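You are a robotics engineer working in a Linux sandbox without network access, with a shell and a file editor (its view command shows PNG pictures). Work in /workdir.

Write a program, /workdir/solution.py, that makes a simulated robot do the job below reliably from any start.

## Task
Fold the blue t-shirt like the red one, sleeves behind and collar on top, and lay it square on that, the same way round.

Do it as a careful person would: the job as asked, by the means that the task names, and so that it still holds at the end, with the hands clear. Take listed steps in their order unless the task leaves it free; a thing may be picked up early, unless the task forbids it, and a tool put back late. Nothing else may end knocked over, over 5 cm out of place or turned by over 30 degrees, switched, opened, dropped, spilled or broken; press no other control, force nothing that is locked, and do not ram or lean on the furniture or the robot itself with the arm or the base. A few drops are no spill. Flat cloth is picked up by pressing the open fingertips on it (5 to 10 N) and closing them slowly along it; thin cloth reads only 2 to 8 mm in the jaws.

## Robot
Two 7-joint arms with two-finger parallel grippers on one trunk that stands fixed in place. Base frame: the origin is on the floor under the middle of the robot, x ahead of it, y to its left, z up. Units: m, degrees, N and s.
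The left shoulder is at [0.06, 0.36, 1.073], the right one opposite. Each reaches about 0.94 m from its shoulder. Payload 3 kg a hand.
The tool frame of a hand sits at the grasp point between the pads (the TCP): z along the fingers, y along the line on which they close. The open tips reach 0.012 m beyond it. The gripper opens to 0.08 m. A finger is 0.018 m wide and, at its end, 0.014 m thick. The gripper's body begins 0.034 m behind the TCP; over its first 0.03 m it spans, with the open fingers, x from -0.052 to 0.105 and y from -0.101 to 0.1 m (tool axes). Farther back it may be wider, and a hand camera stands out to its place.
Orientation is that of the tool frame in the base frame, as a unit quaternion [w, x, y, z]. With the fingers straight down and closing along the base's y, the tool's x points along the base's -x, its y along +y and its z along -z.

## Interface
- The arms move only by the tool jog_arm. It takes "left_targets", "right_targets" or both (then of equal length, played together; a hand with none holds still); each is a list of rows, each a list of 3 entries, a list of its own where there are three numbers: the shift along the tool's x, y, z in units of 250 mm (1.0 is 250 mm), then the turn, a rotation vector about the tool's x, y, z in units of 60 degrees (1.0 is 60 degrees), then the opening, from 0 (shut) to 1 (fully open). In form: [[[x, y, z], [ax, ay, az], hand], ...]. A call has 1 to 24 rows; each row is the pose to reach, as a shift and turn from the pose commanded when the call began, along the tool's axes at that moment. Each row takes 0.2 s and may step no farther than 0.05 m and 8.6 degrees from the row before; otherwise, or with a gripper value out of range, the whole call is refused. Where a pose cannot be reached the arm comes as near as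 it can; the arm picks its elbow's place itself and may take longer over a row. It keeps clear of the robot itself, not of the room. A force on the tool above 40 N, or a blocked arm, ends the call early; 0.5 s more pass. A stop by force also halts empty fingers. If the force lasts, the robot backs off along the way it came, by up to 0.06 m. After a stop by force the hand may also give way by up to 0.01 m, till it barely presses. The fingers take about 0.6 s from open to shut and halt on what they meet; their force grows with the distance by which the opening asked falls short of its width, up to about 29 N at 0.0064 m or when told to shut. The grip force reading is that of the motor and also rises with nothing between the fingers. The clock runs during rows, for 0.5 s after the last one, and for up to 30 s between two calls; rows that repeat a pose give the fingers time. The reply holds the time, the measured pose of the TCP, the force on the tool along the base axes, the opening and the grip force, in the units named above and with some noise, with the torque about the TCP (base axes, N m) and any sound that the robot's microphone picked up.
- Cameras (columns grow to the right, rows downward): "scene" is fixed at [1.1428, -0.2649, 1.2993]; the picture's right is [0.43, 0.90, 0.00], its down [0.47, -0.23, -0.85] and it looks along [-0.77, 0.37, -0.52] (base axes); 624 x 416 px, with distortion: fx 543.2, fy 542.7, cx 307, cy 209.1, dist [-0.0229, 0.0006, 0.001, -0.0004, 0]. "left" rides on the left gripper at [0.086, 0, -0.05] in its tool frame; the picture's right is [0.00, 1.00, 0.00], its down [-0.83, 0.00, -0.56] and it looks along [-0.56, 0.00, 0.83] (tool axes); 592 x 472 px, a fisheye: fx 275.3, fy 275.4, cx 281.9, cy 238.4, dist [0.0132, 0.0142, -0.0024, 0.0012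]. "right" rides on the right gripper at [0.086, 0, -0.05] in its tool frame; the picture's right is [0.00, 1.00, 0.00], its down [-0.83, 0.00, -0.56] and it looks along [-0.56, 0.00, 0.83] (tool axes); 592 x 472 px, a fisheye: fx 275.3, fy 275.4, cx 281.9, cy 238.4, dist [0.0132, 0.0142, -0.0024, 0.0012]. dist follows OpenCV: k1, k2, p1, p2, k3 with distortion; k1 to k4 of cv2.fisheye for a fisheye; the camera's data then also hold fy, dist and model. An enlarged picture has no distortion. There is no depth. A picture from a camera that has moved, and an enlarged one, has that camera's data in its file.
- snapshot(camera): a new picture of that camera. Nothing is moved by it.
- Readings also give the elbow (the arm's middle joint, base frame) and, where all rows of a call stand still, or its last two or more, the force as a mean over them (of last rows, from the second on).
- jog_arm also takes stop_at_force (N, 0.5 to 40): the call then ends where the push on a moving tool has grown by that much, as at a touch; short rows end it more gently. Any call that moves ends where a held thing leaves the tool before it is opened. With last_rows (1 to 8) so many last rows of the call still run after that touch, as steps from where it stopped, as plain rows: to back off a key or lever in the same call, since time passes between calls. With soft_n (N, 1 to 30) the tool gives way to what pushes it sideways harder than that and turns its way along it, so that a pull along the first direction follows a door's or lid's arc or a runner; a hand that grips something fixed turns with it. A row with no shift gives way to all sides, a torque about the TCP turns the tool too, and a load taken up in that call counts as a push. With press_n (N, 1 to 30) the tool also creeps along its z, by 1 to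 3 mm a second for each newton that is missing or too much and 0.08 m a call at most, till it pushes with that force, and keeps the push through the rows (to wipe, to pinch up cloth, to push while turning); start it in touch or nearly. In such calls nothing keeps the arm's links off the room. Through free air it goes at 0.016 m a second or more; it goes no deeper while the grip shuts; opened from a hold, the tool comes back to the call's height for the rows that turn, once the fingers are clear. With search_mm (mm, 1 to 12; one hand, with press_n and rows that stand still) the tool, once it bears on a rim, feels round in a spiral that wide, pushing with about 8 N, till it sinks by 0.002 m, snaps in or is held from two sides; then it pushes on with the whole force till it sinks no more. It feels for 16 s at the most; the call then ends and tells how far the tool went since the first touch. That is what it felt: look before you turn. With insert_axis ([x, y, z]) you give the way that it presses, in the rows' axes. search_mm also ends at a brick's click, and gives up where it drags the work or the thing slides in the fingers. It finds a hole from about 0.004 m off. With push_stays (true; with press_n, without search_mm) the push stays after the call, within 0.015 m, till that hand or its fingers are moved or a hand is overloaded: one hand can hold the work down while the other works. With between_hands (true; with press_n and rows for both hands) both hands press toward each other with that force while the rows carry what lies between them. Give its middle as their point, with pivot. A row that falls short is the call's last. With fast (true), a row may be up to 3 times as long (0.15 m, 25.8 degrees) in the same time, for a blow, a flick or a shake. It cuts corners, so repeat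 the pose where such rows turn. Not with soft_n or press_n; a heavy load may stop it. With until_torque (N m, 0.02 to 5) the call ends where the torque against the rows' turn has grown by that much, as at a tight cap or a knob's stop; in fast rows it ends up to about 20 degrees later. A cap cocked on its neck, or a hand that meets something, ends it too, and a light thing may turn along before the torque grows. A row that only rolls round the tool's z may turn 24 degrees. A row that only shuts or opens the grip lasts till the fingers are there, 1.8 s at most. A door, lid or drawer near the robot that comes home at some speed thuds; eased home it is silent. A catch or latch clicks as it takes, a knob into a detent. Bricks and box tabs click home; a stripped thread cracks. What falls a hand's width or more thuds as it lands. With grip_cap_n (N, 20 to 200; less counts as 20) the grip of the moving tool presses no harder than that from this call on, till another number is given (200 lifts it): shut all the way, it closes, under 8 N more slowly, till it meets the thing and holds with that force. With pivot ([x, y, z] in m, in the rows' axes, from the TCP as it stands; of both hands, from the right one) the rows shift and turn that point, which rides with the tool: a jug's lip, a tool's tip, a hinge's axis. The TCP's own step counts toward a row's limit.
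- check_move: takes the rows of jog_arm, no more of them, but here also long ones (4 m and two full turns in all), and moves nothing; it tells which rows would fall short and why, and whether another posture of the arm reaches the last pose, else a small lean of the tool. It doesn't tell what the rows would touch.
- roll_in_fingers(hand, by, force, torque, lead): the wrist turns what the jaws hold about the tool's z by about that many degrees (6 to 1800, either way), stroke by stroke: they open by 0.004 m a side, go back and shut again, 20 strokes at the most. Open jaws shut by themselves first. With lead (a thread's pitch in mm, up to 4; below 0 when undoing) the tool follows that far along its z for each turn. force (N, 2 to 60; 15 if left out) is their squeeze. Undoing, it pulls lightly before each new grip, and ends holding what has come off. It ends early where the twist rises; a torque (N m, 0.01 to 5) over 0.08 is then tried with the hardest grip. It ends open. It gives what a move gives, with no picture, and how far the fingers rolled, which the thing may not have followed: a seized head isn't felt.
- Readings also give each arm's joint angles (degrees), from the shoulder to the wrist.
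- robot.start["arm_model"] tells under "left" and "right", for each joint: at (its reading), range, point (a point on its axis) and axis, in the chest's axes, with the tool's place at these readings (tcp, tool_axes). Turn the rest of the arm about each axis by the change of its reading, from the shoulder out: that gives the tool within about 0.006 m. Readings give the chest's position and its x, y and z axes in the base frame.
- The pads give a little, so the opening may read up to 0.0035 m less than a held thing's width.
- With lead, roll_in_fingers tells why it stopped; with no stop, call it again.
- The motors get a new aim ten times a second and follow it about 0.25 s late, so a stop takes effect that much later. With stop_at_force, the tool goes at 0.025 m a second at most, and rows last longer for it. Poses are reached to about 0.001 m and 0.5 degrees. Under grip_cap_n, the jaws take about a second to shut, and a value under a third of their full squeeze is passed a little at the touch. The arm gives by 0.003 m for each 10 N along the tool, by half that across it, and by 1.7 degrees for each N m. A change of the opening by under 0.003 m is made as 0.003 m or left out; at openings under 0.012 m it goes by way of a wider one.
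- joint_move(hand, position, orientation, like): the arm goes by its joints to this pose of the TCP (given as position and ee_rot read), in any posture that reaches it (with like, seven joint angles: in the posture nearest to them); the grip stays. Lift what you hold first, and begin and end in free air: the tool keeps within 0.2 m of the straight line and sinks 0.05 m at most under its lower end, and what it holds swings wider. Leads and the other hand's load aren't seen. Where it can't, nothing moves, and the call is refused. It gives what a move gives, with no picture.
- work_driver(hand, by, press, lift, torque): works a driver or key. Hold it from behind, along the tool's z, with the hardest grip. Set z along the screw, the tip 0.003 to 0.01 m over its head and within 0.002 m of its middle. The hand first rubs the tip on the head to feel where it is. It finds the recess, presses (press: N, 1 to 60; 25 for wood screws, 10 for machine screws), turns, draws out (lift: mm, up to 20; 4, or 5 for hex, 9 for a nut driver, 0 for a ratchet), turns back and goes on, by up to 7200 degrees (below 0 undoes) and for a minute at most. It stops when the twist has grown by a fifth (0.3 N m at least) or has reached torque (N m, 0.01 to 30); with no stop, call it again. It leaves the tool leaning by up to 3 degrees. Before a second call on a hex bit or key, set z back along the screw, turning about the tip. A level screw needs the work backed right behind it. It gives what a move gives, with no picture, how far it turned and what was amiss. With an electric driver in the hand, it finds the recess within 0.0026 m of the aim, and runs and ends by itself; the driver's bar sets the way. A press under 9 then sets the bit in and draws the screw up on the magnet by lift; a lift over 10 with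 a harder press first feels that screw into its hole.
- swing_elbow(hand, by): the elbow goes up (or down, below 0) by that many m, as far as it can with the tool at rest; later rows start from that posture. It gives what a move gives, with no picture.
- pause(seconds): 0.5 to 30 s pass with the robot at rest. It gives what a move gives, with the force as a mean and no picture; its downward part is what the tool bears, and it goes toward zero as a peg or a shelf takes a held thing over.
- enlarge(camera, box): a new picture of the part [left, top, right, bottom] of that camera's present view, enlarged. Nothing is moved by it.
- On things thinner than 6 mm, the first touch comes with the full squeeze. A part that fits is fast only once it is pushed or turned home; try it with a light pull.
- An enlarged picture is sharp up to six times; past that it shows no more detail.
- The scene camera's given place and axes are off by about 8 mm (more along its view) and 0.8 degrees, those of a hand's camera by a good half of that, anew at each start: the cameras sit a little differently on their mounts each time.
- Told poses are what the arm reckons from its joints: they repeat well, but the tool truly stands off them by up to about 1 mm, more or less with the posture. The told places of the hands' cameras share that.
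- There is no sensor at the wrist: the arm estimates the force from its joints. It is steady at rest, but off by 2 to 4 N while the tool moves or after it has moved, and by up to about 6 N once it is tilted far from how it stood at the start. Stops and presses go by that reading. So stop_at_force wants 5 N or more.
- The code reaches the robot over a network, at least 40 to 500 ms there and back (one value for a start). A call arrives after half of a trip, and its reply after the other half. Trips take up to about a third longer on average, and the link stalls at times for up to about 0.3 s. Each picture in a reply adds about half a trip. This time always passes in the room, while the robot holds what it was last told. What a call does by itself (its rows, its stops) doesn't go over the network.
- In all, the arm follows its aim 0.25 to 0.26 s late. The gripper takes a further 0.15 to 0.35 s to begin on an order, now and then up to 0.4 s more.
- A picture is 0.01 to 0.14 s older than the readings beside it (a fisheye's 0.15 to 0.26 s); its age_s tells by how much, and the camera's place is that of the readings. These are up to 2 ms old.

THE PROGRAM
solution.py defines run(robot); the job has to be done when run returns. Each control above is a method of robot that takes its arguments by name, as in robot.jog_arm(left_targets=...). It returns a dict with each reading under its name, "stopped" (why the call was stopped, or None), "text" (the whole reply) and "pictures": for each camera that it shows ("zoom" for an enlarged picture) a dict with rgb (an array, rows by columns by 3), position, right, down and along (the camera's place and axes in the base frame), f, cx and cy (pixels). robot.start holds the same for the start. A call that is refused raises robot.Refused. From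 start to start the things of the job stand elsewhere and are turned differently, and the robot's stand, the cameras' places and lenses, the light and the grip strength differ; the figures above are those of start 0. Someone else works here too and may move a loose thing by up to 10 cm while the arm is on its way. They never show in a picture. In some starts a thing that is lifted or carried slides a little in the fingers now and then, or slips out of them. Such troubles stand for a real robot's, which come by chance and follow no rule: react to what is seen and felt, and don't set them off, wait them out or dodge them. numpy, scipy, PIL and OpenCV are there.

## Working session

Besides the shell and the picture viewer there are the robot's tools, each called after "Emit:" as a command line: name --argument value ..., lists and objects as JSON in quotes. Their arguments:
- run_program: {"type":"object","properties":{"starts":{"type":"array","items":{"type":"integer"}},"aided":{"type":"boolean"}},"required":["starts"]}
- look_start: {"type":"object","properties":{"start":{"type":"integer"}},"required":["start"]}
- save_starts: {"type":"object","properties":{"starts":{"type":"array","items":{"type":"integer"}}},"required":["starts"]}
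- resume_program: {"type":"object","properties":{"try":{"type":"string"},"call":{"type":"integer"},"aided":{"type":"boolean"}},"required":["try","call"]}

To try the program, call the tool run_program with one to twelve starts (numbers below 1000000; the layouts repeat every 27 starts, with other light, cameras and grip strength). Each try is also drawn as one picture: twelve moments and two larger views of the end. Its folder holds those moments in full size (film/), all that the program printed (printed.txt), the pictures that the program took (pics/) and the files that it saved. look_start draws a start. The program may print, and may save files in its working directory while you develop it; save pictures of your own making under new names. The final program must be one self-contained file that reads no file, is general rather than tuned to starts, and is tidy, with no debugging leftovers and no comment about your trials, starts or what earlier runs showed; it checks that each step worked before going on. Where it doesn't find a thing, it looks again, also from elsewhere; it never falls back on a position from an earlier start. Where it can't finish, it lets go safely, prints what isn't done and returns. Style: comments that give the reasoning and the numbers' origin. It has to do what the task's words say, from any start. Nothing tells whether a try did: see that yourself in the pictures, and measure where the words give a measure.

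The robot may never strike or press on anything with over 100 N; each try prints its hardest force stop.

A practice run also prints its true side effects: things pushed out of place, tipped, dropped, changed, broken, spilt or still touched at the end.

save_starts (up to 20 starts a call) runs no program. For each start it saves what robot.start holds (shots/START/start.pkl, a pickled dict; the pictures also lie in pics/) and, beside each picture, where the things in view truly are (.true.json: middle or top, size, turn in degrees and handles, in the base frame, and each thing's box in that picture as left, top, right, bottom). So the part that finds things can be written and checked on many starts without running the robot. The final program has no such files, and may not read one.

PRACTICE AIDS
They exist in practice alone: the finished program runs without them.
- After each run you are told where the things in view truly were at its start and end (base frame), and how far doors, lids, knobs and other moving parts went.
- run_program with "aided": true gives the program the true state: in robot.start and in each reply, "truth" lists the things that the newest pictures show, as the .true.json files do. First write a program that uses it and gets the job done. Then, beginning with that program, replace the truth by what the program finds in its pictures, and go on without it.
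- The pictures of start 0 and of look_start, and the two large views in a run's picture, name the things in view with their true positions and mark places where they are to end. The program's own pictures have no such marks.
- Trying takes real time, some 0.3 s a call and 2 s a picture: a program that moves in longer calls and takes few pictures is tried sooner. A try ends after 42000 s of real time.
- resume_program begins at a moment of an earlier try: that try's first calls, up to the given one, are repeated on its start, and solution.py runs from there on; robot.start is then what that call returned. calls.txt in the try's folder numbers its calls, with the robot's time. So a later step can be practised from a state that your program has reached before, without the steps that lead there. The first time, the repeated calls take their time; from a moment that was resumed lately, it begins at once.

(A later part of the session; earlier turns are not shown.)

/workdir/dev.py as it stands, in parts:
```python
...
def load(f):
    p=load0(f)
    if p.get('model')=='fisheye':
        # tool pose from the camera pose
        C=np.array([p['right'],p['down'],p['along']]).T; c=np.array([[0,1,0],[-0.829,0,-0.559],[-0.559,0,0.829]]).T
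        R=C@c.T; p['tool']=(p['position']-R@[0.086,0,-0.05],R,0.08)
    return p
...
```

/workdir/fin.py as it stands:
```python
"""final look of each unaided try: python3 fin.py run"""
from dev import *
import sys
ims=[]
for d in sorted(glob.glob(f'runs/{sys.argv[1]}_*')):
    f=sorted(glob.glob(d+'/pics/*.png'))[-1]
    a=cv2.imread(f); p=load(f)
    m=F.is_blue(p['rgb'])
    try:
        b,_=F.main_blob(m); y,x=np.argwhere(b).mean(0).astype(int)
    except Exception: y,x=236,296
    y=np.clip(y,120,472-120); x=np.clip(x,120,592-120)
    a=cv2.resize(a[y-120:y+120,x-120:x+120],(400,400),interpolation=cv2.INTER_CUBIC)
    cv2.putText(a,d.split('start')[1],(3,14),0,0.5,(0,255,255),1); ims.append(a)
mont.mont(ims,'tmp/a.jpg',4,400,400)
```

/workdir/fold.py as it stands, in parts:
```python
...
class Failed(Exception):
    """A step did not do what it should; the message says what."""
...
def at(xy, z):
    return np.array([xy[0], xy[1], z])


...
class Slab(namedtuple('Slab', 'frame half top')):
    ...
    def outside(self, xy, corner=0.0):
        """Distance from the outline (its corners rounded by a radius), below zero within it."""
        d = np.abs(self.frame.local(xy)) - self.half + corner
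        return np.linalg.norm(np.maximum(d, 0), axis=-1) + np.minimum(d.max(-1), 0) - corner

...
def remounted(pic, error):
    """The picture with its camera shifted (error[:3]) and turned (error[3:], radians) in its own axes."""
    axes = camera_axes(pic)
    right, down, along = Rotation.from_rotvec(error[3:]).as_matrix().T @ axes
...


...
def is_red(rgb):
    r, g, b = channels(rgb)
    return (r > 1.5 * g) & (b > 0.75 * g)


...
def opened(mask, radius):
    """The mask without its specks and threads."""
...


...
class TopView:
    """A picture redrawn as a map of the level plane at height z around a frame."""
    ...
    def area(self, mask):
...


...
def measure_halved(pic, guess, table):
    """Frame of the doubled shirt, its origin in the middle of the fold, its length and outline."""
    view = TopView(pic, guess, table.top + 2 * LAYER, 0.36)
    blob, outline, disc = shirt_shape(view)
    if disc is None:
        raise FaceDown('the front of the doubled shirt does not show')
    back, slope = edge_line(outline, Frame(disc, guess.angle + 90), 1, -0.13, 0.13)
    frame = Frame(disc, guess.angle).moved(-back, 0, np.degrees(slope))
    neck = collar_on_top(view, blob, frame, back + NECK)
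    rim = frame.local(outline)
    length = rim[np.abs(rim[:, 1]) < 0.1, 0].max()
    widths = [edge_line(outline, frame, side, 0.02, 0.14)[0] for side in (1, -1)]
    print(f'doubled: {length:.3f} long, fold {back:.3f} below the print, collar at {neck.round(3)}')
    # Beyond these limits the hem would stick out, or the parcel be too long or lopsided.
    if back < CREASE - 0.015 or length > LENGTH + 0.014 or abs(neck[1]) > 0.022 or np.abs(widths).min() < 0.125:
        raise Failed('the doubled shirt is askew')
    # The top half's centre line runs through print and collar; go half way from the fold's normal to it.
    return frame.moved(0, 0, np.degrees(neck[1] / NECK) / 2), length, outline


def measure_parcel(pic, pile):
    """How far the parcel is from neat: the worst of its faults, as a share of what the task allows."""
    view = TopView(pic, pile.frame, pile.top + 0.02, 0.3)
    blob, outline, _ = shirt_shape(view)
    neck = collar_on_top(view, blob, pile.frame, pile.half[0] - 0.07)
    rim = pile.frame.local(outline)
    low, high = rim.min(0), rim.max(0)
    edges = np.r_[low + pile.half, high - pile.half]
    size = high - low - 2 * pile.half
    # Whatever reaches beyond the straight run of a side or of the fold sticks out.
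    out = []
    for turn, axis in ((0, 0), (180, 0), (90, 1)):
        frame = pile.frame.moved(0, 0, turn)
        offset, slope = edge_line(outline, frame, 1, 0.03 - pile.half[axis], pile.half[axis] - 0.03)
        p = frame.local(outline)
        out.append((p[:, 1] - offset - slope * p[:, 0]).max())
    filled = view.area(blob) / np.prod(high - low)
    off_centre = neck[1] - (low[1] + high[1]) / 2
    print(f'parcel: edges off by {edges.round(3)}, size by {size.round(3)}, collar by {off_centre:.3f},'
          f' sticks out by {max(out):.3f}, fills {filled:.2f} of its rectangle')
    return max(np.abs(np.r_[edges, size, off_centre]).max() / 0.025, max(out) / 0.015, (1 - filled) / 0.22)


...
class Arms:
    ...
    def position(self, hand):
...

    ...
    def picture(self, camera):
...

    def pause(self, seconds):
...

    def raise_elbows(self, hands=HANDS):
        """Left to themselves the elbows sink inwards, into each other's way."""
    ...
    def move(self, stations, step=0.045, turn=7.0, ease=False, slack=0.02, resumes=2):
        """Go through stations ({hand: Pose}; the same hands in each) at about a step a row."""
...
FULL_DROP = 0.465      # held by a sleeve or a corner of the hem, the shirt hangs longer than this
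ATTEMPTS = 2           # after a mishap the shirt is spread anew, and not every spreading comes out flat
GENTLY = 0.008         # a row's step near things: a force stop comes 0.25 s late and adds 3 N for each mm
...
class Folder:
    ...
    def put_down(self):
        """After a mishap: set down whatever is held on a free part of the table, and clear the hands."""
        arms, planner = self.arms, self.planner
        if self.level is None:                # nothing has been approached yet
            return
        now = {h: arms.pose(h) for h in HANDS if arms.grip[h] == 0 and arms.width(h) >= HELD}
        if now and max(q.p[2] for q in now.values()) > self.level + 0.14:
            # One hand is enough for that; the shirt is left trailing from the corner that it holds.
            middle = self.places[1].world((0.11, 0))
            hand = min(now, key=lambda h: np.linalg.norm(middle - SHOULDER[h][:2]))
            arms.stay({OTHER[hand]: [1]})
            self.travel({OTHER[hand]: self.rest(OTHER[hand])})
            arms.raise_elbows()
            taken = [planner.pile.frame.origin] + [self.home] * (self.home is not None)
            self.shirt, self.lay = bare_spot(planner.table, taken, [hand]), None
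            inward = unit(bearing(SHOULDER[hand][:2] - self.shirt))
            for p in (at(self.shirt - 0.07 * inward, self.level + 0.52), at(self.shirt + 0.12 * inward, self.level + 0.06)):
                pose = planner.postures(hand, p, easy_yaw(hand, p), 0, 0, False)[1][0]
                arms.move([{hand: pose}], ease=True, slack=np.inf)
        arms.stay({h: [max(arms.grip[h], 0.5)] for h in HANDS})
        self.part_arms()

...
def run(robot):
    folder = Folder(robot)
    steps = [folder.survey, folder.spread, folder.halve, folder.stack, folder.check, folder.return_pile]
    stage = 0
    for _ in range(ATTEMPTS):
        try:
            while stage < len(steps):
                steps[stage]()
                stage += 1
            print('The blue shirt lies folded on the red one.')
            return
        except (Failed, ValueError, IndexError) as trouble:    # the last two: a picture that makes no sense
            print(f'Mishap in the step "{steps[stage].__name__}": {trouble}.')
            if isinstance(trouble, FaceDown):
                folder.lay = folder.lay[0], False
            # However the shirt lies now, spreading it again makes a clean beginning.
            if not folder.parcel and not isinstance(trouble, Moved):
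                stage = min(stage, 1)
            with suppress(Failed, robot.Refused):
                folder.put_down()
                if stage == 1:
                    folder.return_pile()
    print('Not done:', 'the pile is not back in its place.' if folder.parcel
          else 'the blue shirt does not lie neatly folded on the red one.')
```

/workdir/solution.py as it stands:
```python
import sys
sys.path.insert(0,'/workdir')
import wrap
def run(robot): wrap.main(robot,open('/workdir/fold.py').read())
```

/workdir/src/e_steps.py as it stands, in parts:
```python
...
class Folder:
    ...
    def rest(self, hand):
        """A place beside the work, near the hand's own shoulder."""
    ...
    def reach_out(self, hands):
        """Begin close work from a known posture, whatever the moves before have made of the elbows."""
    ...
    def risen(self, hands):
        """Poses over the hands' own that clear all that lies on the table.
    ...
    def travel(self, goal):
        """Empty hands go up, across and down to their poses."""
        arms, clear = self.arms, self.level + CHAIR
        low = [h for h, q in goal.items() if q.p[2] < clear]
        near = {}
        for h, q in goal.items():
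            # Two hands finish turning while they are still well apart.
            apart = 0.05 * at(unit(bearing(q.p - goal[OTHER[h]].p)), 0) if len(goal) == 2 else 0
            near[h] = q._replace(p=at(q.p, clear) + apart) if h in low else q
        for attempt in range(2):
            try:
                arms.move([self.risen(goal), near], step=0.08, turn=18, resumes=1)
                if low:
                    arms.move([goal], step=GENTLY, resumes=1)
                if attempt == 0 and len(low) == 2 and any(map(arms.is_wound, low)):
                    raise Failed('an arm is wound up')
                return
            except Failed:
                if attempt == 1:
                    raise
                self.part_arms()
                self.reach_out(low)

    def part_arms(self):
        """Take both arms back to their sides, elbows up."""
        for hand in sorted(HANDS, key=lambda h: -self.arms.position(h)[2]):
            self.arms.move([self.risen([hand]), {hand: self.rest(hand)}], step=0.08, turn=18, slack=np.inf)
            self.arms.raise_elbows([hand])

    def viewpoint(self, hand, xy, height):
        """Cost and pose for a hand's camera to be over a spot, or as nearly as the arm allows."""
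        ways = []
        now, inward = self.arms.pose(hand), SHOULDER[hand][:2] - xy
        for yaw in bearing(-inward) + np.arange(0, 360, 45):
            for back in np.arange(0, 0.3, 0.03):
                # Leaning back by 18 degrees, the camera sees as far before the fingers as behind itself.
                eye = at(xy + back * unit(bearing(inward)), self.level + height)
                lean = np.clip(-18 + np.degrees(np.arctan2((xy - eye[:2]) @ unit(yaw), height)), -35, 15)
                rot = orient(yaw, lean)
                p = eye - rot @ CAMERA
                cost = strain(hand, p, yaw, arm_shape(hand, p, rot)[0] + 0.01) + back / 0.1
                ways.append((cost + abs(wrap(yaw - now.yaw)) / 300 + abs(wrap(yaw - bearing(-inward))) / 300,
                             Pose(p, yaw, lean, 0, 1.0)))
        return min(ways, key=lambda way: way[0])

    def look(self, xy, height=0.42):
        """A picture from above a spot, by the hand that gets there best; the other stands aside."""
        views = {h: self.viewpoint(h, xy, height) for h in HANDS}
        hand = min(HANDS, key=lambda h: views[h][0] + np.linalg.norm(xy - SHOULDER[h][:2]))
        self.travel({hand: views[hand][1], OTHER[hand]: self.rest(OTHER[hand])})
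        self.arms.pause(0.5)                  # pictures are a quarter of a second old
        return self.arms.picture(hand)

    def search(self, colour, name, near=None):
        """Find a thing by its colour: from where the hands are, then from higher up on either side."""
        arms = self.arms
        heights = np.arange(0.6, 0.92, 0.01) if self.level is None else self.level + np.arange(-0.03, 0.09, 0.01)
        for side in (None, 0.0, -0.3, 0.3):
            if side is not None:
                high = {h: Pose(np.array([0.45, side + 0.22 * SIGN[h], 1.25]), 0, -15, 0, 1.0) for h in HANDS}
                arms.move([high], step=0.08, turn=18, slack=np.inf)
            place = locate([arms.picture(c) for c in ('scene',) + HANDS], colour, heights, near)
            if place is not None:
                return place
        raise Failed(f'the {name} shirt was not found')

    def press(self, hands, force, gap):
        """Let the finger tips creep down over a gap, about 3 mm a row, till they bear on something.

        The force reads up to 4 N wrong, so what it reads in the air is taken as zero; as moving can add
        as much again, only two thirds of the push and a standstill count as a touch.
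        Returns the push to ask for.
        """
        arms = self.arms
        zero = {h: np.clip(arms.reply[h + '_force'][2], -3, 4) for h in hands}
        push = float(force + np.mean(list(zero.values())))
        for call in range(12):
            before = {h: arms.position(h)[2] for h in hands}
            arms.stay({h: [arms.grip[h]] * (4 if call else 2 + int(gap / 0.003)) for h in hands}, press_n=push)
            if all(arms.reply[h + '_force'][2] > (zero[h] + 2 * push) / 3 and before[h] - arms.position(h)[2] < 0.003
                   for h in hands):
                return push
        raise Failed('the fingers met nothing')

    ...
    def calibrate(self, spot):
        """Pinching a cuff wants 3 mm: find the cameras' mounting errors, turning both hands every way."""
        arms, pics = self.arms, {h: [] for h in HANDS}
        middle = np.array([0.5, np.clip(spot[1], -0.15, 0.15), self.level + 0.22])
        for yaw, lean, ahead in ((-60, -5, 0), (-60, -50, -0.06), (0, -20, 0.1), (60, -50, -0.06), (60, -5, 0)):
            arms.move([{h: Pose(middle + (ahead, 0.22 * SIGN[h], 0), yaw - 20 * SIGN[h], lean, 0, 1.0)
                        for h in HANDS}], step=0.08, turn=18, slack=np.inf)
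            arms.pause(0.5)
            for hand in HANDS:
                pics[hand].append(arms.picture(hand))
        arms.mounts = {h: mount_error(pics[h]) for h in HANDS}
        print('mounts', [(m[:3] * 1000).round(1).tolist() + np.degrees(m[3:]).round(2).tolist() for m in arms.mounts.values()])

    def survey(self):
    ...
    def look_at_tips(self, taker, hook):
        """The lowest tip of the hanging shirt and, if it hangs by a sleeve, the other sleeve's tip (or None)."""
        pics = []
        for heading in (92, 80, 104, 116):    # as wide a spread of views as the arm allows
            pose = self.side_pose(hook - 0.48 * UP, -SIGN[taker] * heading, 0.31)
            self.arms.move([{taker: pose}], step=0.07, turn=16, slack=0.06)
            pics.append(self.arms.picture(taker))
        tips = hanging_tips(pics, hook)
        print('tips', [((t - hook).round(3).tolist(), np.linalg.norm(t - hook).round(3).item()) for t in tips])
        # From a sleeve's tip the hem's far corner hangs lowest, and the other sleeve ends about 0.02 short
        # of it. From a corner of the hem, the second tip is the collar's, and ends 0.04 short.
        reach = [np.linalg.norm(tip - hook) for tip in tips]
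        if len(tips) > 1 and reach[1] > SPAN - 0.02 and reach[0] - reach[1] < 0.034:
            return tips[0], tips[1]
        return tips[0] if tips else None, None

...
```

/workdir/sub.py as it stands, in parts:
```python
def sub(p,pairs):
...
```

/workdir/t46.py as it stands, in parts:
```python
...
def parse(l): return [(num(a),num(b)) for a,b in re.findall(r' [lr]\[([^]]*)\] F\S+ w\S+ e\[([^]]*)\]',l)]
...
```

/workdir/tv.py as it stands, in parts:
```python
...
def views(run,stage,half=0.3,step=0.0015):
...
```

```bash
cd /workdir && cat t45.py; cat > e1.py <<'EOF'
from sub import sub
sub('src/e_steps.py',[
("""                self.part_arms()
                self.reach_out(low)
""","""                self.part_arms()
                self.reach_out(goal)
"""),
(("    def part_arms(self):","    def viewpoint("),'''    def part_arms(self):
        """Take the empty hands back to their sides, elbows up; by the joints if one of these is at its end."""
        arms = self.arms
        for hand in sorted((h for h in HANDS if arms.grip[h] > 0), key=lambda h: -arms.position(h)[2]):
            arms.move([self.risen([hand]), {hand: self.rest(hand)}], step=0.08, turn=18, slack=np.inf)
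            if np.linalg.norm(arms.position(hand) - self.rest(hand).p) > 0.03:
                self.reach_out([hand])
            arms.raise_elbows([hand])

'''),
(("        hand = min(HANDS, key=lambda h: views[h][0]","    def search(self, colour"),'''        for hand in sorted(HANDS, key=lambda h: views[h][0] + np.linalg.norm(xy - SHOULDER[h][:2])):
            with suppress(Failed):
                self.travel({hand: views[hand][1], OTHER[hand]: self.rest(OTHER[hand])})
                self.arms.pause(0.5)          # pictures are a quarter of a second old
                return self.arms.picture(hand)
        raise Failed('neither hand gets a view from above')

'''),
("        for call in range(12):\n","        for call in range(12 + int(gap / 0.003)):\n"),
("""        middle = np.array([0.5, np.clip(spot[1], -0.15, 0.15), self.level + 0.22])
""","""        arms.mounts = {h: np.zeros(6) for h in HANDS}
        middle = np.array([0.5, np.clip(spot[1], -0.15, 0.15), self.level + 0.22])
"""),
("""        print('mounts', [(m[:3] * 1000).round(1).tolist() + np.degrees(m[3:]).round(2).tolist() for m in arms.mounts.values()])
""",""),
("""        print('tips', [((t - hook).round(3).tolist(), np.linalg.norm(t - hook).round(3).item()) for t in tips])
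""",""),
])
EOF
python3 e1.py && python3 -c "import dev" && echo ok
```

```text
import glob,re,numpy as np,os,sys
num=lambda s:[float(x) for x in re.findall(r'-?\d+\.\d*',s)]
R=[]
for d in sorted(glob.glob('runs/0*_start*')):
    run=int(d[5:8]); k=int(d.split('start')[1].split('_')[0])
    if run<int(sys.argv[1]): continue
    f=d+'/log.txt'
    if not os.path.exists(f): continue
    L=open(f).read().split('\n'); dbl=None
    for i,l in enumerate(L):
        if l.startswith('doubled'): dbl=num(l)
        if l.startswith('parcel'):
            v=num(l); mv=[x for x in L[:i] if re.search(r' stack>move(>move)? n',x)][-2:]
            P=[np.array([num(m.split(' l[')[1].split(']')[0]),num(m.split(' r[')[1].split(']')[0])]) for m in mv]
            W=[float(x) for x in re.findall(r' w(\S+)',mv[-1])]; Fz=[float(x) for x in re.findall(r' F(\S+)',mv[-1])]
            import dev; ang=dev.truth(k)[1]['yaw']+90; way=(P[1]-P[0]).mean(0)[:2]; side=int(np.sign(way@dev.F.unit(ang+90)))
            held,far=(v[3],-v[1]) if side>0 else (-v[1],v[3])
            R.append([run,k,k%27,side,held,far,v[5],side*v[6],-v[0],v[2],v[4],dbl[0],dbl[1],P[1][:,2].mean()-0.77,P[0][:,2].mean()-0.77,np.linalg.norm(way),v[7]])
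R=np.array(R); np.save('tmp/R.npy',R)
print('run start lay side | held far width collar | fold top length | dbl back | zend zout way out')
for r in R[np.lexsort((R[:,0],R[:,2]))]: print(*[f'{int(x):4d}' for x in r[:4]],*[f'{int(round(1000*x)):4d}' for x in r[4:]])
print('mean',(R[:,4:].mean(0)*1000).round(1)); print('sd',(R[:,4:].std(0)*1000).round(1))
ok
```

```bash
cd /workdir && cat > t50.py <<'EOF'
from dev import *
import re,sys
num=lambda s:[float(x) for x in re.findall(r'-?\d+\.\d*',s)]
for d in sorted(glob.glob('runs/03[789]_*')+glob.glob('runs/041_*')):
    k=int(d.split('start')[1].split('_')[0])
    if k%27==7: continue
    L=open(d+'/log.txt').read().split('\n')
    m=[l for l in L if l.startswith('mounts')]; c=[l for l in L if 'pics/' in l and 'check>' in l]
    if not m or not c: continue
    v=np.array(num(m[-1])).reshape(2,6); v[:,:3]/=1000; v[:,3:]=np.radians(v[:,3:])
    f=c[-1].split()[1]; pic=F.remounted(load(d+'/'+f),v[int('right' in f)])
    try: pile=pickle.load(open(d+'/state.pkl','rb'))['planner'].pile
    except Exception as e: print(d,e); continue
    view=F.TopView(pic,pile.frame,pile.top-0.015,0.2)
    red=F.opened(F.is_red(view.rgb),2); out=pile.outside(view.xy)
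    print(d[5:],k%27,round(out[red].max(initial=-1),3),round(view.area(red&(out>0.012))*1e4,1),round(view.area(red)*1e4,1))
EOF
python3 t50.py
```

```text
038_start680 5 -1.0 0.0 0.0
038_start690 15 -1.0 0.0 0.0
038_start694 19 -1.0 0.0 0.0
038_start695 20 -1.0 0.0 0.0
038_start707 5 -0.005 0.0 0.8
038_start717 15 -1.0 0.0 0.0
039_start734 5 -1.0 0.0 0.0
039_start744 15 -1.0 0.0 0.0
039_start748 19 -1.0 0.0 0.0
039_start756 0 -1.0 0.0 0.0
039_start757 1 -1.0 0.0 0.0
039_start758 2 -1.0 0.0 0.0
039_start759 3 -1.0 0.0 0.0
039_start769 13 -1.0 0.0 0.0
039_start771 15 -1.0 0.0 0.0
039_start772 16 -1.0 0.0 0.0
039_start775 19 -1.0 0.0 0.0
039_start779 23 -1.0 0.0 0.0
041_start787 4 -1.0 0.0 0.0
041_start788 5 0.001 0.0 2.9
041_start793 10 -1.0 0.0 0.0
041_start798 15 -1.0 0.0 0.0
041_start799 16 -1.0 0.0 0.0
041_start802 19 0.031 13.1 13.2
041_start808 25 -1.0 0.0 0.0
041_start809 26 -1.0 0.0 0.0
041_start815 5 -1.0 0.0 0.0
```

```bash
cd /workdir && cat > e2.py <<'EOF'
from sub import sub
sub('src/b_vision.py',[
('''as a share of what the task allows."""
    view = TopView(pic, pile.frame, pile.top + 0.02, 0.3)
''','''as a share of what the task allows."""
    view = TopView(pic, pile.frame, pile.top - 0.015, 0.2)
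    if view.area(opened(is_red(view.rgb), 2) & (pile.outside(view.xy) > 0.012)) > 0.025**2:
        raise Failed('the pile has shifted from under the parcel')
    view = TopView(pic, pile.frame, pile.top + 0.02, 0.3)
''')])
sub('src/e_steps.py',[("ATTEMPTS = 2           #","ATTEMPTS = 10          #")])
EOF
python3 e2.py && python3 -c "import dev" && cp fold.py solution.py && cp -r src src_042 && python3 -m pyflakes solution.py 2>/dev/null; grep -n "print(" solution.py; awk 'length>120' solution.py | wc -l; python3 -c "
for k in range(820,860): print(k,k%27,end=' | ')"
```

```text
501:    print(f'doubled: {length:.3f} long, fold {back:.3f} below the print, collar at {neck.round(3)}')
530:    print(f'parcel: edges off by {edges.round(3)}, size by {size.round(3)}, collar by {off_centre:.3f},'
561:    print('the pile has been moved')
1569:            print('The blue shirt lies folded on the red one.')
1572:            print(f'Mishap in the step "{steps[stage].__name__}": {trouble}.')
1582:    print('Not done:', 'the pile is not back in its place.' if folder.parcel
1
820 10 | 821 11 | 822 12 | 823 13 | 824 14 | 825 15 | 826 16 | 827 17 | 828 18 | 829 19 | 830 20 | 831 21 | 832 22 | 833 23 | 834 24 | 835 25 | 836 26 | 837 0 | 838 1 | 839 2 | 840 3 | 841 4 | 842 5 | 843 6 | 844 7 | 845 8 | 846 9 | 847 10 | 848 11 | 849 12 | 850 13 | 851 14 | 852 15 | 853 16 | 854 17 | 855 18 | 856 19 | 857 20 | 858 21 | 859 22 | 
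```

```bash
cd /workdir && awk 'length>120' solution.py; cat > e3.py <<'EOF'
from sub import sub
sub('src/b_vision.py',[
("""    print(f'doubled: {length:.3f} long, fold {back:.3f} below the print, collar at {neck.round(3)}')
""",""),
("""        raise Failed('the doubled shirt is askew')
""","""        raise Failed(f'the doubled shirt is askew ({length:.3f} long, collar {abs(neck[1]):.3f} off its middle)')
"""),
("""    print(f'parcel: edges off by {edges.round(3)}, size by {size.round(3)}, collar by {off_centre:.3f},'
          f' sticks out by {max(out):.3f}, fills {filled:.2f} of its rectangle')
    return max(np.abs(np.r_[edges, size, off_centre]).max() / 0.025, max(out) / 0.015, (1 - filled) / 0.22)
""","""    print(f'The parcel is off by {edges:.3f} at its edges, {size:.3f} in size and {off_centre:.3f} at the collar;'
          f' it sticks out by {max(out):.3f} and fills {filled:.0%} of its rectangle.')
    return max(max(edges, size, off_centre) / 0.025, max(out) / 0.015, (1 - filled) / 0.22)
"""),
("    edges = np.r_[low + pile.half, high - pile.half]\n","    edges = np.abs(np.r_[low + pile.half, high - pile.half]).max()\n"),
("    size = high - low - 2 * pile.half\n","    size = np.abs(high - low - 2 * pile.half).max()\n"),
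("    off_centre = neck[1] - (low[1] + high[1]) / 2\n","    off_centre = abs(neck[1] - (low[1] + high[1]) / 2)\n"),
("    print('the pile has been moved')\n","    print('The pile is not where it was last seen; its new place is taken.')\n"),
])
sub('src/e_steps.py',[("ATTEMPTS = 10          #","ATTEMPTS = 8           #"),
("""            for p in (at(self.shirt - 0.07 * inward, self.level + 0.52), at(self.shirt + 0.12 * inward, self.level + 0.06)):
""","""            for nearer, height in ((-0.07, 0.52), (0.12, 0.06)):
                p = at(self.shirt + nearer * inward, self.level + height)
"""),
("""    stage = 0
    for _ in range(ATTEMPTS):""","""    troubles = Failed, robot.Refused, ValueError, IndexError, cv2.error    # the last three: a senseless picture
    stage = 0
    for _ in range(ATTEMPTS):"""),
("        except (Failed, ValueError, IndexError) as trouble:    # the last two: a picture that makes no sense\n","        except troubles as trouble:\n"),
("            with suppress(Failed, robot.Refused):\n","            with suppress(*troubles):\n"),
])
EOF
python3 e3.py && python3 -c "import dev" && cp fold.py solution.py && rm -rf src_042 && cp -r src src_042; awk 'length>120' solution.py; tail -32 solution.py; cat > t51.py <<'EOF'
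from dev import *
import re,sys
num=lambda s:[float(x) for x in re.findall(r'-?\d+\.\d*',s)]
for d in sorted(glob.glob('runs/041_*')):
    k=int(d.split('start')[1].split('_')[0])
    if k%27==7: continue
    L=open(d+'/log.txt').read().split('\n')
    m=[l for l in L if l.startswith('mounts')]; c=[l for l in L if 'pics/' in l and 'check>' in l]
    if not m or not c: continue
    v=np.array(num(m[-1])).reshape(2,6); v[:,:3]/=1000; v[:,3:]=np.radians(v[:,3:])
    f=c[-1].split()[1]; pic=F.remounted(load(d+'/'+f),v[int('right' in f)])
    pile=pickle.load(open(d+'/state.pkl','rb'))['planner'].pile
    try: print(k,F.measure_parcel(pic,pile))
    except F.Failed as e: print(k,e)
EOF
python3 t51.py; python3 - <<'EOF'
import ast,re
s=open('/workdir/solution.py').read()
t=ast.parse(s)
names=[n.name for n in ast.walk(t) if isinstance(n,(ast.FunctionDef,ast.ClassDef))]+[x.id for n in t.body if isinstance(n,ast.Assign) for tt in n.targets for x in ast.walk(tt) if isinstance(x,ast.Name)]+[a.asname or a.name for n in t.body if isinstance(n,(ast.Import,ast.ImportFrom)) for a in n.names]
print('unused:',[n for n in names if len(re.findall(r'\b'+n+r'\b',s))<2])
for f in ast.walk(t):
    if isinstance(f,ast.FunctionDef):
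        st={x.id for x in ast.walk(f) if isinstance(x,ast.Name) and isinstance(x.ctx,ast.Store)}|{a.arg for a in f.args.args}; ld={x.id for x in ast.walk(f) if isinstance(x,ast.Name) and isinstance(x.ctx,ast.Load)}
        u=st-ld-{'_','self'}
        if u: print(f.name,u)
EOF
```

```text
            for p in (at(self.shirt - 0.07 * inward, self.level + 0.52), at(self.shirt + 0.12 * inward, self.level + 0.06)):
    def check(self):
        self.shirt = self.planner.pile.frame.origin
        if measure_parcel(self.look(self.shirt), self.planner.pile) > 1:
            raise Failed('the parcel is not neat')
        self.parcel = True


def run(robot):
    folder = Folder(robot)
    steps = [folder.survey, folder.spread, folder.halve, folder.stack, folder.check, folder.return_pile]
    troubles = Failed, robot.Refused, ValueError, IndexError, cv2.error    # the last three: a senseless picture
    stage = 0
    for _ in range(ATTEMPTS):
        try:
            while stage < len(steps):
                steps[stage]()
                stage += 1
            print('The blue shirt lies folded on the red one.')
            return
        except troubles as trouble:
            print(f'Mishap in the step "{steps[stage].__name__}": {trouble}.')
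            if isinstance(trouble, FaceDown):
                folder.lay = folder.lay[0], False
            # However the shirt lies now, spreading it again makes a clean beginning.
            if not folder.parcel and not isinstance(trouble, Moved):
                stage = min(stage, 1)
            with suppress(*troubles):
                folder.put_down()
                if stage == 1:
                    folder.return_pile()
    print('Not done:', 'the pile is not back in its place.' if folder.parcel
          else 'the blue shirt does not lie neatly folded on the red one.')
The parcel is off by 0.011 at its edges, 0.010 in size and 0.011 at the collar; it sticks out by 0.002 and fills 92% of its rectangle.
787 0.44000000000000106
The parcel is off by 0.011 at its edges, 0.010 in size and 0.014 at the collar; it sticks out by 0.004 and fills 92% of its rectangle.
788 0.5400000000000001
The parcel is off by 0.016 at its edges, 0.013 in size and 0.001 at the collar; it sticks out by 0.007 and fills 91% of its rectangle.
793 0.63743121091691
The parcel is off by 0.007 at its edges, 0.009 in size and 0.007 at the collar; it sticks out by 0.005 and fills 91% of its rectangle.
798 0.41642314436003314
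The parcel is off by 0.009 at its edges, 0.010 in size and 0.006 at the collar; it sticks out by 0.003 and fills 93% of its rectangle.
799 0.4000739733457026
802 the pile has shifted from under the parcel
The parcel is off by 0.009 at its edges, 0.011 in size and 0.008 at the collar; it sticks out by 0.005 and fills 89% of its rectangle.
808 0.5130875252282835
The parcel is off by 0.006 at its edges, 0.010 in size and 0.007 at the collar; it sticks out by 0.006 and fills 93% of its rectangle.
809 0.4096199592587657
The parcel is off by 0.009 at its edges, 0.015 in size and 0.009 at the collar; it sticks out by 0.005 and fills 90% of its rectangle.
815 0.5837774801254403
unused: []
```

Emit:
run_program --starts '[820,821,822,824,825,827,828,829,831,832,842,844]'

```text
start 820: the program ran to its end; ended at 1593 s after 918 calls; force stops 1, the hardest at 40 N; side effects: none; picture: runs/042_start820/film.png
truly, at the start (base frame, m): blue t-shirt middle [0.634, -0.008, 0.752], its own corners (two of the hem, then the upper outer ends) [[0.609, -0.058, 0.733], [0.634, -0.001, 0.732], [0.698, -0.036, 0.731], [0.528, 0.054, 0.732]], the middle of its top edge [0.648, 0.048, 0.732], 22% lying open; folded red t-shirt middle [0.473, 0.329, 0.761], turned -49.0 degrees; folded white t-shirt middle [0.479, 0.331, 0.74], turned -50.0 degrees
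truly, at the end (base frame, m): blue t-shirt middle [0.464, 0.328, 0.785], its own corners (two of the hem, then the upper outer ends) [[0.519, 0.386, 0.775], [0.548, 0.361, 0.773], [0.458, 0.379, 0.79], [0.493, 0.325, 0.772]], the middle of its top edge [0.554, 0.408, 0.773], 29% lying open; folded red t-shirt middle [0.473, 0.329, 0.761], turned -49.0 degrees; folded white t-shirt middle [0.479, 0.331, 0.74], turned -50.0 degrees
The parcel is off by 0.017 at its edges, 0.026 in size and 0.008 at the collar; it sticks out by 0.006 and fills 88% of its rectangle.
Mishap in the step "check": the parcel is not neat.
Mishap in the step "halve": the spread shirt does not lie flat.
Mishap in the step "halve": the spread shirt shows its back.
The parcel is off by 0.018 at its edges, 0.032 in size and 0.009 at the collar; it sticks out by 0.007 and fills 89% of its rectangle.
Mishap in the step "check": the parcel is not neat.
Mishap in the step "stack": the front of the doubled shirt does not show.
Mishap in the step "stack": the doubled shirt is askew (0.248 long, collar 0.001 off its middle).
The parcel is off by 0.013 at its edges, 0.014 in size and 0.003 at the collar; it sticks out by 0.006 and fills 89% of its rectangle.
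The blue shirt lies folded on the red one.

start 821: the program ran to its end; ended at 273 s after 145 calls; force stops 0; side effects: none; picture: runs/042_start821/film.png
truly, at the start (base frame, m): blue t-shirt middle [0.683, -0.051, 0.752], its own corners (two of the hem, then the upper outer ends) [[0.67, -0.105, 0.733], [0.681, -0.044, 0.732], [0.752, -0.064, 0.731], [0.565, -0.014, 0.732]], the middle of its top edge [0.684, 0.007, 0.732], 22% lying open; folded red t-shirt middle [0.485, 0.229, 0.761], turned -26.0 degrees; folded white t-shirt middle [0.487, 0.237, 0.74], turned -27.0 degrees
truly, at the end (base frame, m): blue t-shirt middle [0.481, 0.22, 0.785], its own corners (two of the hem, then the upper outer ends) [[0.499, 0.302, 0.773], [0.513, 0.286, 0.774], [0.48, 0.25, 0.773], [0.531, 0.239, 0.783]], the middle of its top edge [0.528, 0.33, 0.773], 28% lying open; folded red t-shirt middle [0.485, 0.229, 0.761], turned -26.0 degrees; folded white t-shirt middle [0.486, 0.237, 0.74], turned -27.0 degrees
The parcel is off by 0.007 at its edges, 0.009 in size and 0.001 at the collar; it sticks out by 0.003 and fills 93% of its rectangle.
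The blue shirt lies folded on the red one.

start 822: the program ran to its end; ended at 263 s after 135 calls; force stops 0; side effects: none; picture: runs/042_start822/film.png
truly, at the start (base frame, m): blue t-shirt middle [0.719, -0.076, 0.752], its own corners (two of the hem, then the upper outer ends) [[0.683, -0.119, 0.733], [0.72, -0.069, 0.732], [0.774, -0.119, 0.731], [0.63, 0.009, 0.732]], the middle of its top edge [0.745, -0.025, 0.732], 22% lying open; folded red t-shirt middle [0.563, 0.093, 0.761], turned -46.0 degrees; folded white t-shirt middle [0.568, 0.097, 0.74], turned -47.0 degrees
truly, at the end (base frame, m): blue t-shirt middle [0.556, 0.087, 0.785], its own corners (two of the hem, then the upper outer ends) [[0.609, 0.164, 0.773], [0.617, 0.147, 0.773], [0.567, 0.106, 0.773], [0.614, 0.076, 0.784]], the middle of its top edge [0.64, 0.167, 0.773], 27% lying open; folded red t-shirt middle [0.563, 0.093, 0.761], turned -46.0 degrees; folded white t-shirt middle [0.568, 0.097, 0.74], turned -47.0 degrees
The parcel is off by 0.007 at its edges, 0.008 in size and 0.005 at the collar; it sticks out by 0.003 and fills 92% of its rectangle.
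The blue shirt lies folded on the red one.

start 824: the program ran to its end; ended at 282 s after 151 calls; force stops 0; side effects: none; picture: runs/042_start824/film.png
truly, at the start (base frame, m): blue t-shirt middle [0.673, -0.081, 0.752], its own corners (two of the hem, then the upper outer ends) [[0.66, -0.135, 0.733], [0.67, -0.074, 0.732], [0.742, -0.093, 0.731], [0.554, -0.047, 0.732]], the middle of its top edge [0.672, -0.023, 0.732], 22% lying open; folded red t-shirt middle [0.442, 0.159, 0.761], turned -20.0 degrees; folded white t-shirt middle [0.446, 0.163, 0.74], turned -22.0 degrees
truly, at the end (base frame, m): blue t-shirt middle [0.442, 0.151, 0.784], its own corners (two of the hem, then the upper outer ends) [[0.449, 0.235, 0.773], [0.498, 0.221, 0.773], [0.431, 0.186, 0.773], [0.496, 0.164, 0.781]], the middle of its top edge [0.478, 0.264, 0.773], 30% lying open; folded red t-shirt middle [0.442, 0.159, 0.761], turned -20.0 degrees; folded white t-shirt middle [0.446, 0.163, 0.74], turned -22.0 degrees
truly, parts that move: lotto drum crank turns from 0 (shut) to 360 (open) degrees: -0 at the start, -0 to -0 on the way, -0 at the end
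The parcel is off by 0.005 at its edges, 0.005 in size and 0.002 at the collar; it sticks out by 0.003 and fills 94% of its rectangle.
The blue shirt lies folded on the red one.

start 825: the program ran to its end; ended at 279 s after 138 calls; force stops 0; side effects: none; picture: runs/042_start825/film.png
truly, at the start (base frame, m): blue t-shirt middle [0.479, -0.429, 0.752], its own corners (two of the hem, then the upper outer ends) [[0.428, -0.45, 0.733], [0.484, -0.423, 0.732], [0.51, -0.492, 0.731], [0.44, -0.312, 0.732]], the middle of its top edge [0.527, -0.396, 0.732], 22% lying open; folded red t-shirt middle [0.494, -0.092, 0.761], turned -93.0 degrees; folded white t-shirt middle [0.501, -0.094, 0.74], turned -94.0 degrees
truly, at the end (base frame, m): blue t-shirt middle [0.489, -0.09, 0.785], its own corners (two of the hem, then the upper outer ends) [[0.597, -0.066, 0.773], [0.573, -0.086, 0.773], [0.503, -0.08, 0.772], [0.515, -0.139, 0.781]], the middle of its top edge [0.6, -0.099, 0.775], 26% lying open; folded red t-shirt middle [0.494, -0.092, 0.761], turned -93.0 degrees; folded white t-shirt middle [0.501, -0.094, 0.74], turned -94.0 degrees
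The parcel is off by 0.009 at its edges, 0.010 in size and 0.010 at the collar; it sticks out by 0.004 and fills 92% of its rectangle.
The blue shirt lies folded on the red one.

start 827: the program ran to its end; ended at 306 s after 149 calls; force stops 0; side effects: none; picture: runs/042_start827/film.png
truly, at the start (base frame, m): blue t-shirt middle [0.629, 0.071, 0.752], its own corners (two of the hem, then the upper outer ends) [[0.602, 0.023, 0.733], [0.629, 0.078, 0.732], [0.692, 0.041, 0.731], [0.525, 0.137, 0.732]], the middle of its top edge [0.645, 0.127, 0.732], 22% lying open; folded red t-shirt middle [0.461, 0.3, 0.761], turned -25.0 degrees; folded white t-shirt middle [0.463, 0.307, 0.74], turned -26.0 degrees
truly, at the end (base frame, m): blue t-shirt middle [0.463, 0.29, 0.784], its own corners (two of the hem, then the upper outer ends) [[0.485, 0.364, 0.773], [0.533, 0.359, 0.773], [0.461, 0.325, 0.773], [0.518, 0.298, 0.784]], the middle of its top edge [0.503, 0.4, 0.773], 29% lying open; folded red t-shirt middle [0.461, 0.3, 0.761], turned -25.0 degrees; folded white t-shirt middle [0.463, 0.307, 0.74], turned -26.0 degrees
The parcel is off by 0.009 at its edges, 0.011 in size and 0.008 at the collar; it sticks out by 0.003 and fills 92% of its rectangle.
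The blue shirt lies folded on the red one.

start 828: the program ran to its end; ended at 263 s after 134 calls; force stops 0; side effects: none; picture: runs/042_start828/film.png
truly, at the start (base frame, m): blue t-shirt middle [0.683, -0.067, 0.752], its own corners (two of the hem, then the upper outer ends) [[0.68, -0.122, 0.733], [0.68, -0.061, 0.732], [0.753, -0.067, 0.731], [0.561, -0.052, 0.732]], the middle of its top edge [0.673, -0.01, 0.732], 22% lying open; folded red t-shirt middle [0.482, 0.248, 0.761], turned -42.0 degrees; folded white t-shirt middle [0.486, 0.256, 0.74], turned -44.0 degrees
truly, at the end (base frame, m): blue t-shirt middle [0.481, 0.243, 0.785], its own corners (two of the hem, then the upper outer ends) [[0.522, 0.328, 0.773], [0.558, 0.295, 0.773], [0.48, 0.272, 0.773], [0.527, 0.234, 0.786]], the middle of its top edge [0.552, 0.328, 0.773], 27% lying open; folded red t-shirt middle [0.481, 0.248, 0.761], turned -43.0 degrees; folded white t-shirt middle [0.486, 0.256, 0.74], turned -44.0 degrees
The parcel is off by 0.005 at its edges, 0.003 in size and 0.000 at the collar; it sticks out by 0.006 and fills 91% of its rectangle.
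The blue shirt lies folded on the red one.

start 829: the program ran to its end; ended at 266 s after 137 calls; force stops 0; side effects: none; picture: runs/042_start829/film.png
truly, at the start (base frame, m): blue t-shirt middle [0.421, -0.431, 0.752], its own corners (two of the hem, then the upper outer ends) [[0.367, -0.444, 0.733], [0.426, -0.426, 0.732], [0.44, -0.499, 0.731], [0.401, -0.31, 0.732]], the middle of its top edge [0.473, -0.406, 0.732], 22% lying open; folded red t-shirt middle [0.542, -0.147, 0.761], turned -82.0 degrees; folded white t-shirt middle [0.55, -0.139, 0.74], turned -83.0 degrees
truly, at the end (base frame, m): blue t-shirt middle [0.534, -0.148, 0.786], its own corners (two of the hem, then the upper outer ends) [[0.629, -0.11, 0.773], [0.616, -0.127, 0.773], [0.552, -0.13, 0.773], [0.566, -0.187, 0.792]], the middle of its top edge [0.643, -0.13, 0.773], 26% lying open; folded red t-shirt middle [0.541, -0.147, 0.761], turned -82.0 degrees; folded white t-shirt middle [0.55, -0.139, 0.74], turned -83.0 degrees
The parcel is off by 0.004 at its edges, 0.005 in size and 0.003 at the collar; it sticks out by 0.002 and fills 91% of its rectangle.
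The blue shirt lies folded on the red one.

start 831: the program ran to its end; ended at 281 s after 153 calls; force stops 0; side effects: none; picture: runs/042_start831/film.png
truly, at the start (base frame, m): blue t-shirt middle [0.623, -0.1, 0.752], its own corners (two of the hem, then the upper outer ends) [[0.602, -0.151, 0.733], [0.622, -0.093, 0.732], [0.689, -0.123, 0.731], [0.513, -0.044, 0.732]], the middle of its top edge [0.634, -0.043, 0.732], 22% lying open; folded red t-shirt middle [0.488, 0.189, 0.761], turned -38.0 degrees; folded white t-shirt middle [0.49, 0.2, 0.74], turned -39.0 degrees
truly, at the end (base frame, m): blue t-shirt middle [0.483, 0.183, 0.786], its own corners (two of the hem, then the upper outer ends) [[0.523, 0.249, 0.773], [0.548, 0.247, 0.773], [0.483, 0.211, 0.773], [0.533, 0.176, 0.784]], the middle of its top edge [0.552, 0.273, 0.773], 27% lying open; folded red t-shirt middle [0.488, 0.189, 0.761], turned -38.0 degrees; folded white t-shirt middle [0.49, 0.2, 0.74], turned -39.0 degrees
The parcel is off by 0.005 at its edges, 0.003 in size and 0.004 at the collar; it sticks out by 0.005 and fills 92% of its rectangle.
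The blue shirt lies folded on the red one.

start 832: the program ran to its end; ended at 272 s after 145 calls; force stops 0; side effects: none; picture: runs/042_start832/film.png
truly, at the start (base frame, m): blue t-shirt middle [0.659, -0.005, 0.752], its own corners (two of the hem, then the upper outer ends) [[0.631, -0.052, 0.733], [0.659, 0.002, 0.732], [0.721, -0.037, 0.731], [0.558, 0.065, 0.732]], the middle of its top edge [0.677, 0.05, 0.732], 22% lying open; folded red t-shirt middle [0.524, 0.224, 0.761], turned -26.0 degrees; folded white t-shirt middle [0.526, 0.232, 0.74], turned -27.0 degrees
truly, at the end (base frame, m): blue t-shirt middle [0.521, 0.217, 0.786], its own corners (two of the hem, then the upper outer ends) [[0.545, 0.299, 0.773], [0.58, 0.299, 0.773], [0.514, 0.245, 0.773], [0.566, 0.237, 0.785]], the middle of its top edge [0.573, 0.319, 0.773], 27% lying open; folded red t-shirt middle [0.524, 0.224, 0.761], turned -26.0 degrees; folded white t-shirt middle [0.525, 0.232, 0.74], turned -27.0 degrees
The parcel is off by 0.003 at its edges, 0.005 in size and 0.006 at the collar; it sticks out by 0.004 and fills 94% of its rectangle.
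The blue shirt lies folded on the red one.

start 842: the program ran to its end; ended at 323 s after 141 calls; force stops 0; side effects: none; picture: runs/042_start842/film.png
truly, at the start (base frame, m): blue t-shirt middle [0.446, -0.419, 0.752], its own corners (two of the hem, then the upper outer ends) [[0.39, -0.421, 0.733], [0.452, -0.415, 0.732], [0.452, -0.489, 0.731], [0.45, -0.296, 0.732]], the middle of its top edge [0.502, -0.404, 0.732], 22% lying open; folded red t-shirt middle [0.445, -0.12, 0.761], turned -99.0 degrees; folded white t-shirt middle [0.451, -0.127, 0.74], turned -100.0 degrees
truly, at the end (base frame, m): blue t-shirt middle [0.434, -0.118, 0.785], its own corners (two of the hem, then the upper outer ends) [[0.519, -0.118, 0.775], [0.521, -0.143, 0.773], [0.458, -0.114, 0.772], [0.463, -0.163, 0.788]], the middle of its top edge [0.551, -0.137, 0.773], 28% lying open; folded red t-shirt middle [0.445, -0.12, 0.761], turned -99.0 degrees; folded white t-shirt middle [0.451, -0.127, 0.74], turned -100.0 degrees
The parcel is off by 0.004 at its edges, 0.007 in size and 0.003 at the collar; it sticks out by 0.001 and fills 93% of its rectangle.
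The blue shirt lies folded on the red one.

start 844: the program ran to its end; ended at 307 s after 159 calls; force stops 0; side effects: none; picture: runs/042_start844/film.png
truly, at the start (base frame, m): blue t-shirt middle [0.717, 0.09, 0.752], its own corners (two of the hem, then the upper outer ends) [[0.67, 0.06, 0.733], [0.72, 0.097, 0.732], [0.758, 0.034, 0.731], [0.658, 0.198, 0.732]], the middle of its top edge [0.758, 0.131, 0.732], 22% lying open; folded red t-shirt middle [0.781, 0.405, 0.761], turned -97.0 degrees; folded white t-shirt middle [0.787, 0.399, 0.74], turned -98.0 degrees
truly, at the end (base frame, m): blue t-shirt middle [0.779, 0.406, 0.785], its own corners (two of the hem, then the upper outer ends) [[0.881, 0.411, 0.773], [0.861, 0.385, 0.773], [0.823, 0.414, 0.773], [0.786, 0.358, 0.784]], the middle of its top edge [0.889, 0.379, 0.773], 28% lying open; folded red t-shirt middle [0.785, 0.401, 0.761], turned -102.0 degrees; folded white t-shirt middle [0.792, 0.396, 0.74], turned -103.0 degrees
The parcel is off by 0.013 at its edges, 0.018 in size and 0.001 at the collar; it sticks out by 0.007 and fills 81% of its rectangle.
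The blue shirt lies folded on the red one.
```

```bash
cd /workdir && cp solution.py good_042.py && python3 fin.py 042
```

```text
(no output)
```

View /workdir/tmp/a.jpg

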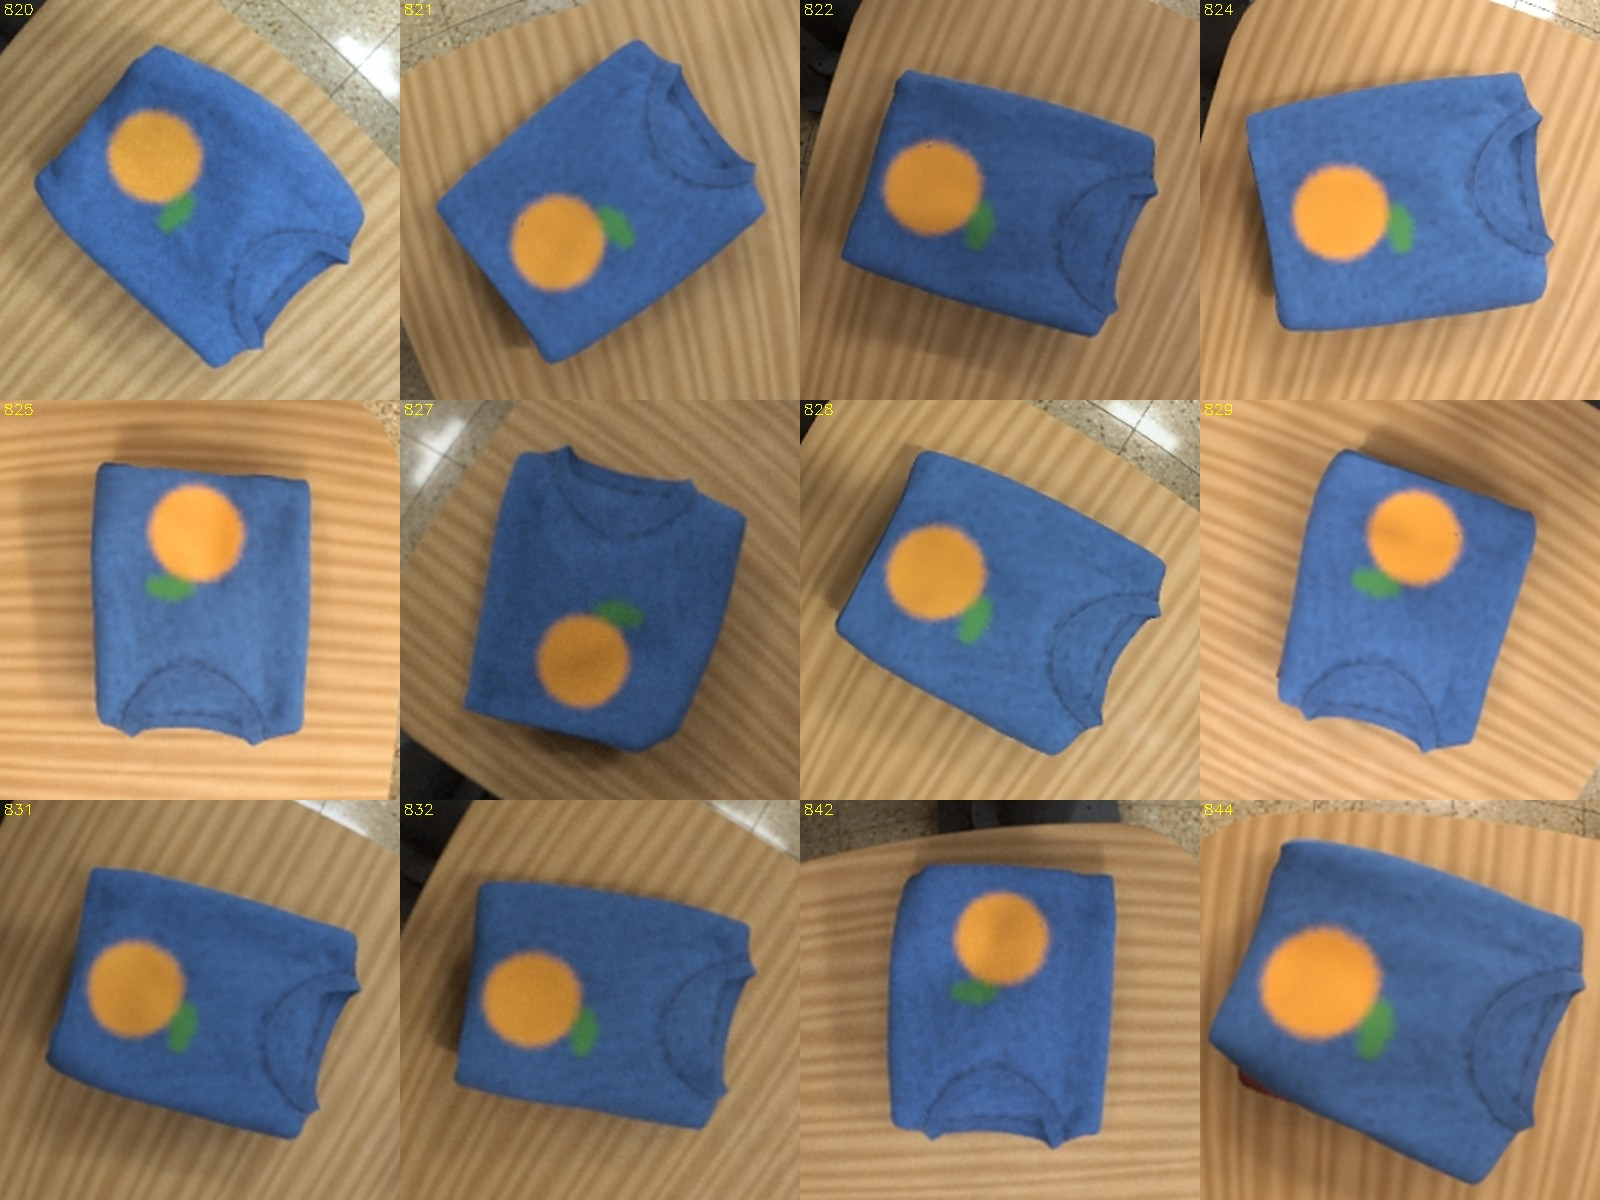

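```bash
cd /workdir && ls runs/042_start820; ls runs/042_start820/pics | grep png | wc -l; sed -n 1,3p runs/042_start820/calls.txt | cut -c1-400; grep -n -i "force\|stop\|short" runs/042_start820/calls.txt | cut -c1-260 | head -20; python3 t45.py 27 2>/dev/null | awk 'NR==1 || $3==10 || $3==7 || /mean|sd/'
```

```text
calls.txt
film
film.png
pics
printed.txt
solution.py
223
1 0.1 s snapshot
2 0.4 s snapshot
3 0.6 s snapshot
run start lay side | held far width collar | fold top length | dbl back | zend zout way out
  29  439    7    1    2    0    3  -14   22    9   31  249   72   28  188  188    9
  29  466    7    1    5    8   13   -2    8    5   13  235   59   29  186  187    4
  29  493    7    1    9    4   12    0    1    2    2  224   51   30  188  190    7
  30  520    7    1   21  -14    7  -15    8   -2    6  224   53   36  190  186    6
  30  547    7    1   20   11   30   -7   19    4   24  236   60   34  188  187    4
  30  601    7    1    3    1    4    0    8    5   13  233   60   27  186  188    7
  30  628    7    1   18    3   21   -2   -1    2    1  225   51   35  187  188    5
  30  655    7    1   23   -1   21  -12    6    7   13  227   58   37  192  184    5
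  38  682    7    1    3   10   13    2    0    3    3  226   51   28  188  188    8
  38  709    7    1    3    9   13    1    0    3    2  223   50   28  188  187    5
  38  736    7    1   -1    1    0    1    6    5   11  232   58   28  188  188    6
  41  790    7    1    7    9   15   -2   14    4   17  235   58   28  186  186    4
  41  817    7    1    6   15   20    4    2    9   10  238   60   27  188  187    4
  41  793   10   -1   -3   16   13   -1    9    3   13  232   60   24  188  188    7
mean [  3.1   0.8   3.8  -4.9   5.5   4.    9.6 230.4  55.7  27.7 188.2 187.4
sd [ 6.   7.7 10.   5.5  6.4  2.4  6.8  5.5  5.4  4.9  4.9  1.   1.9]
```

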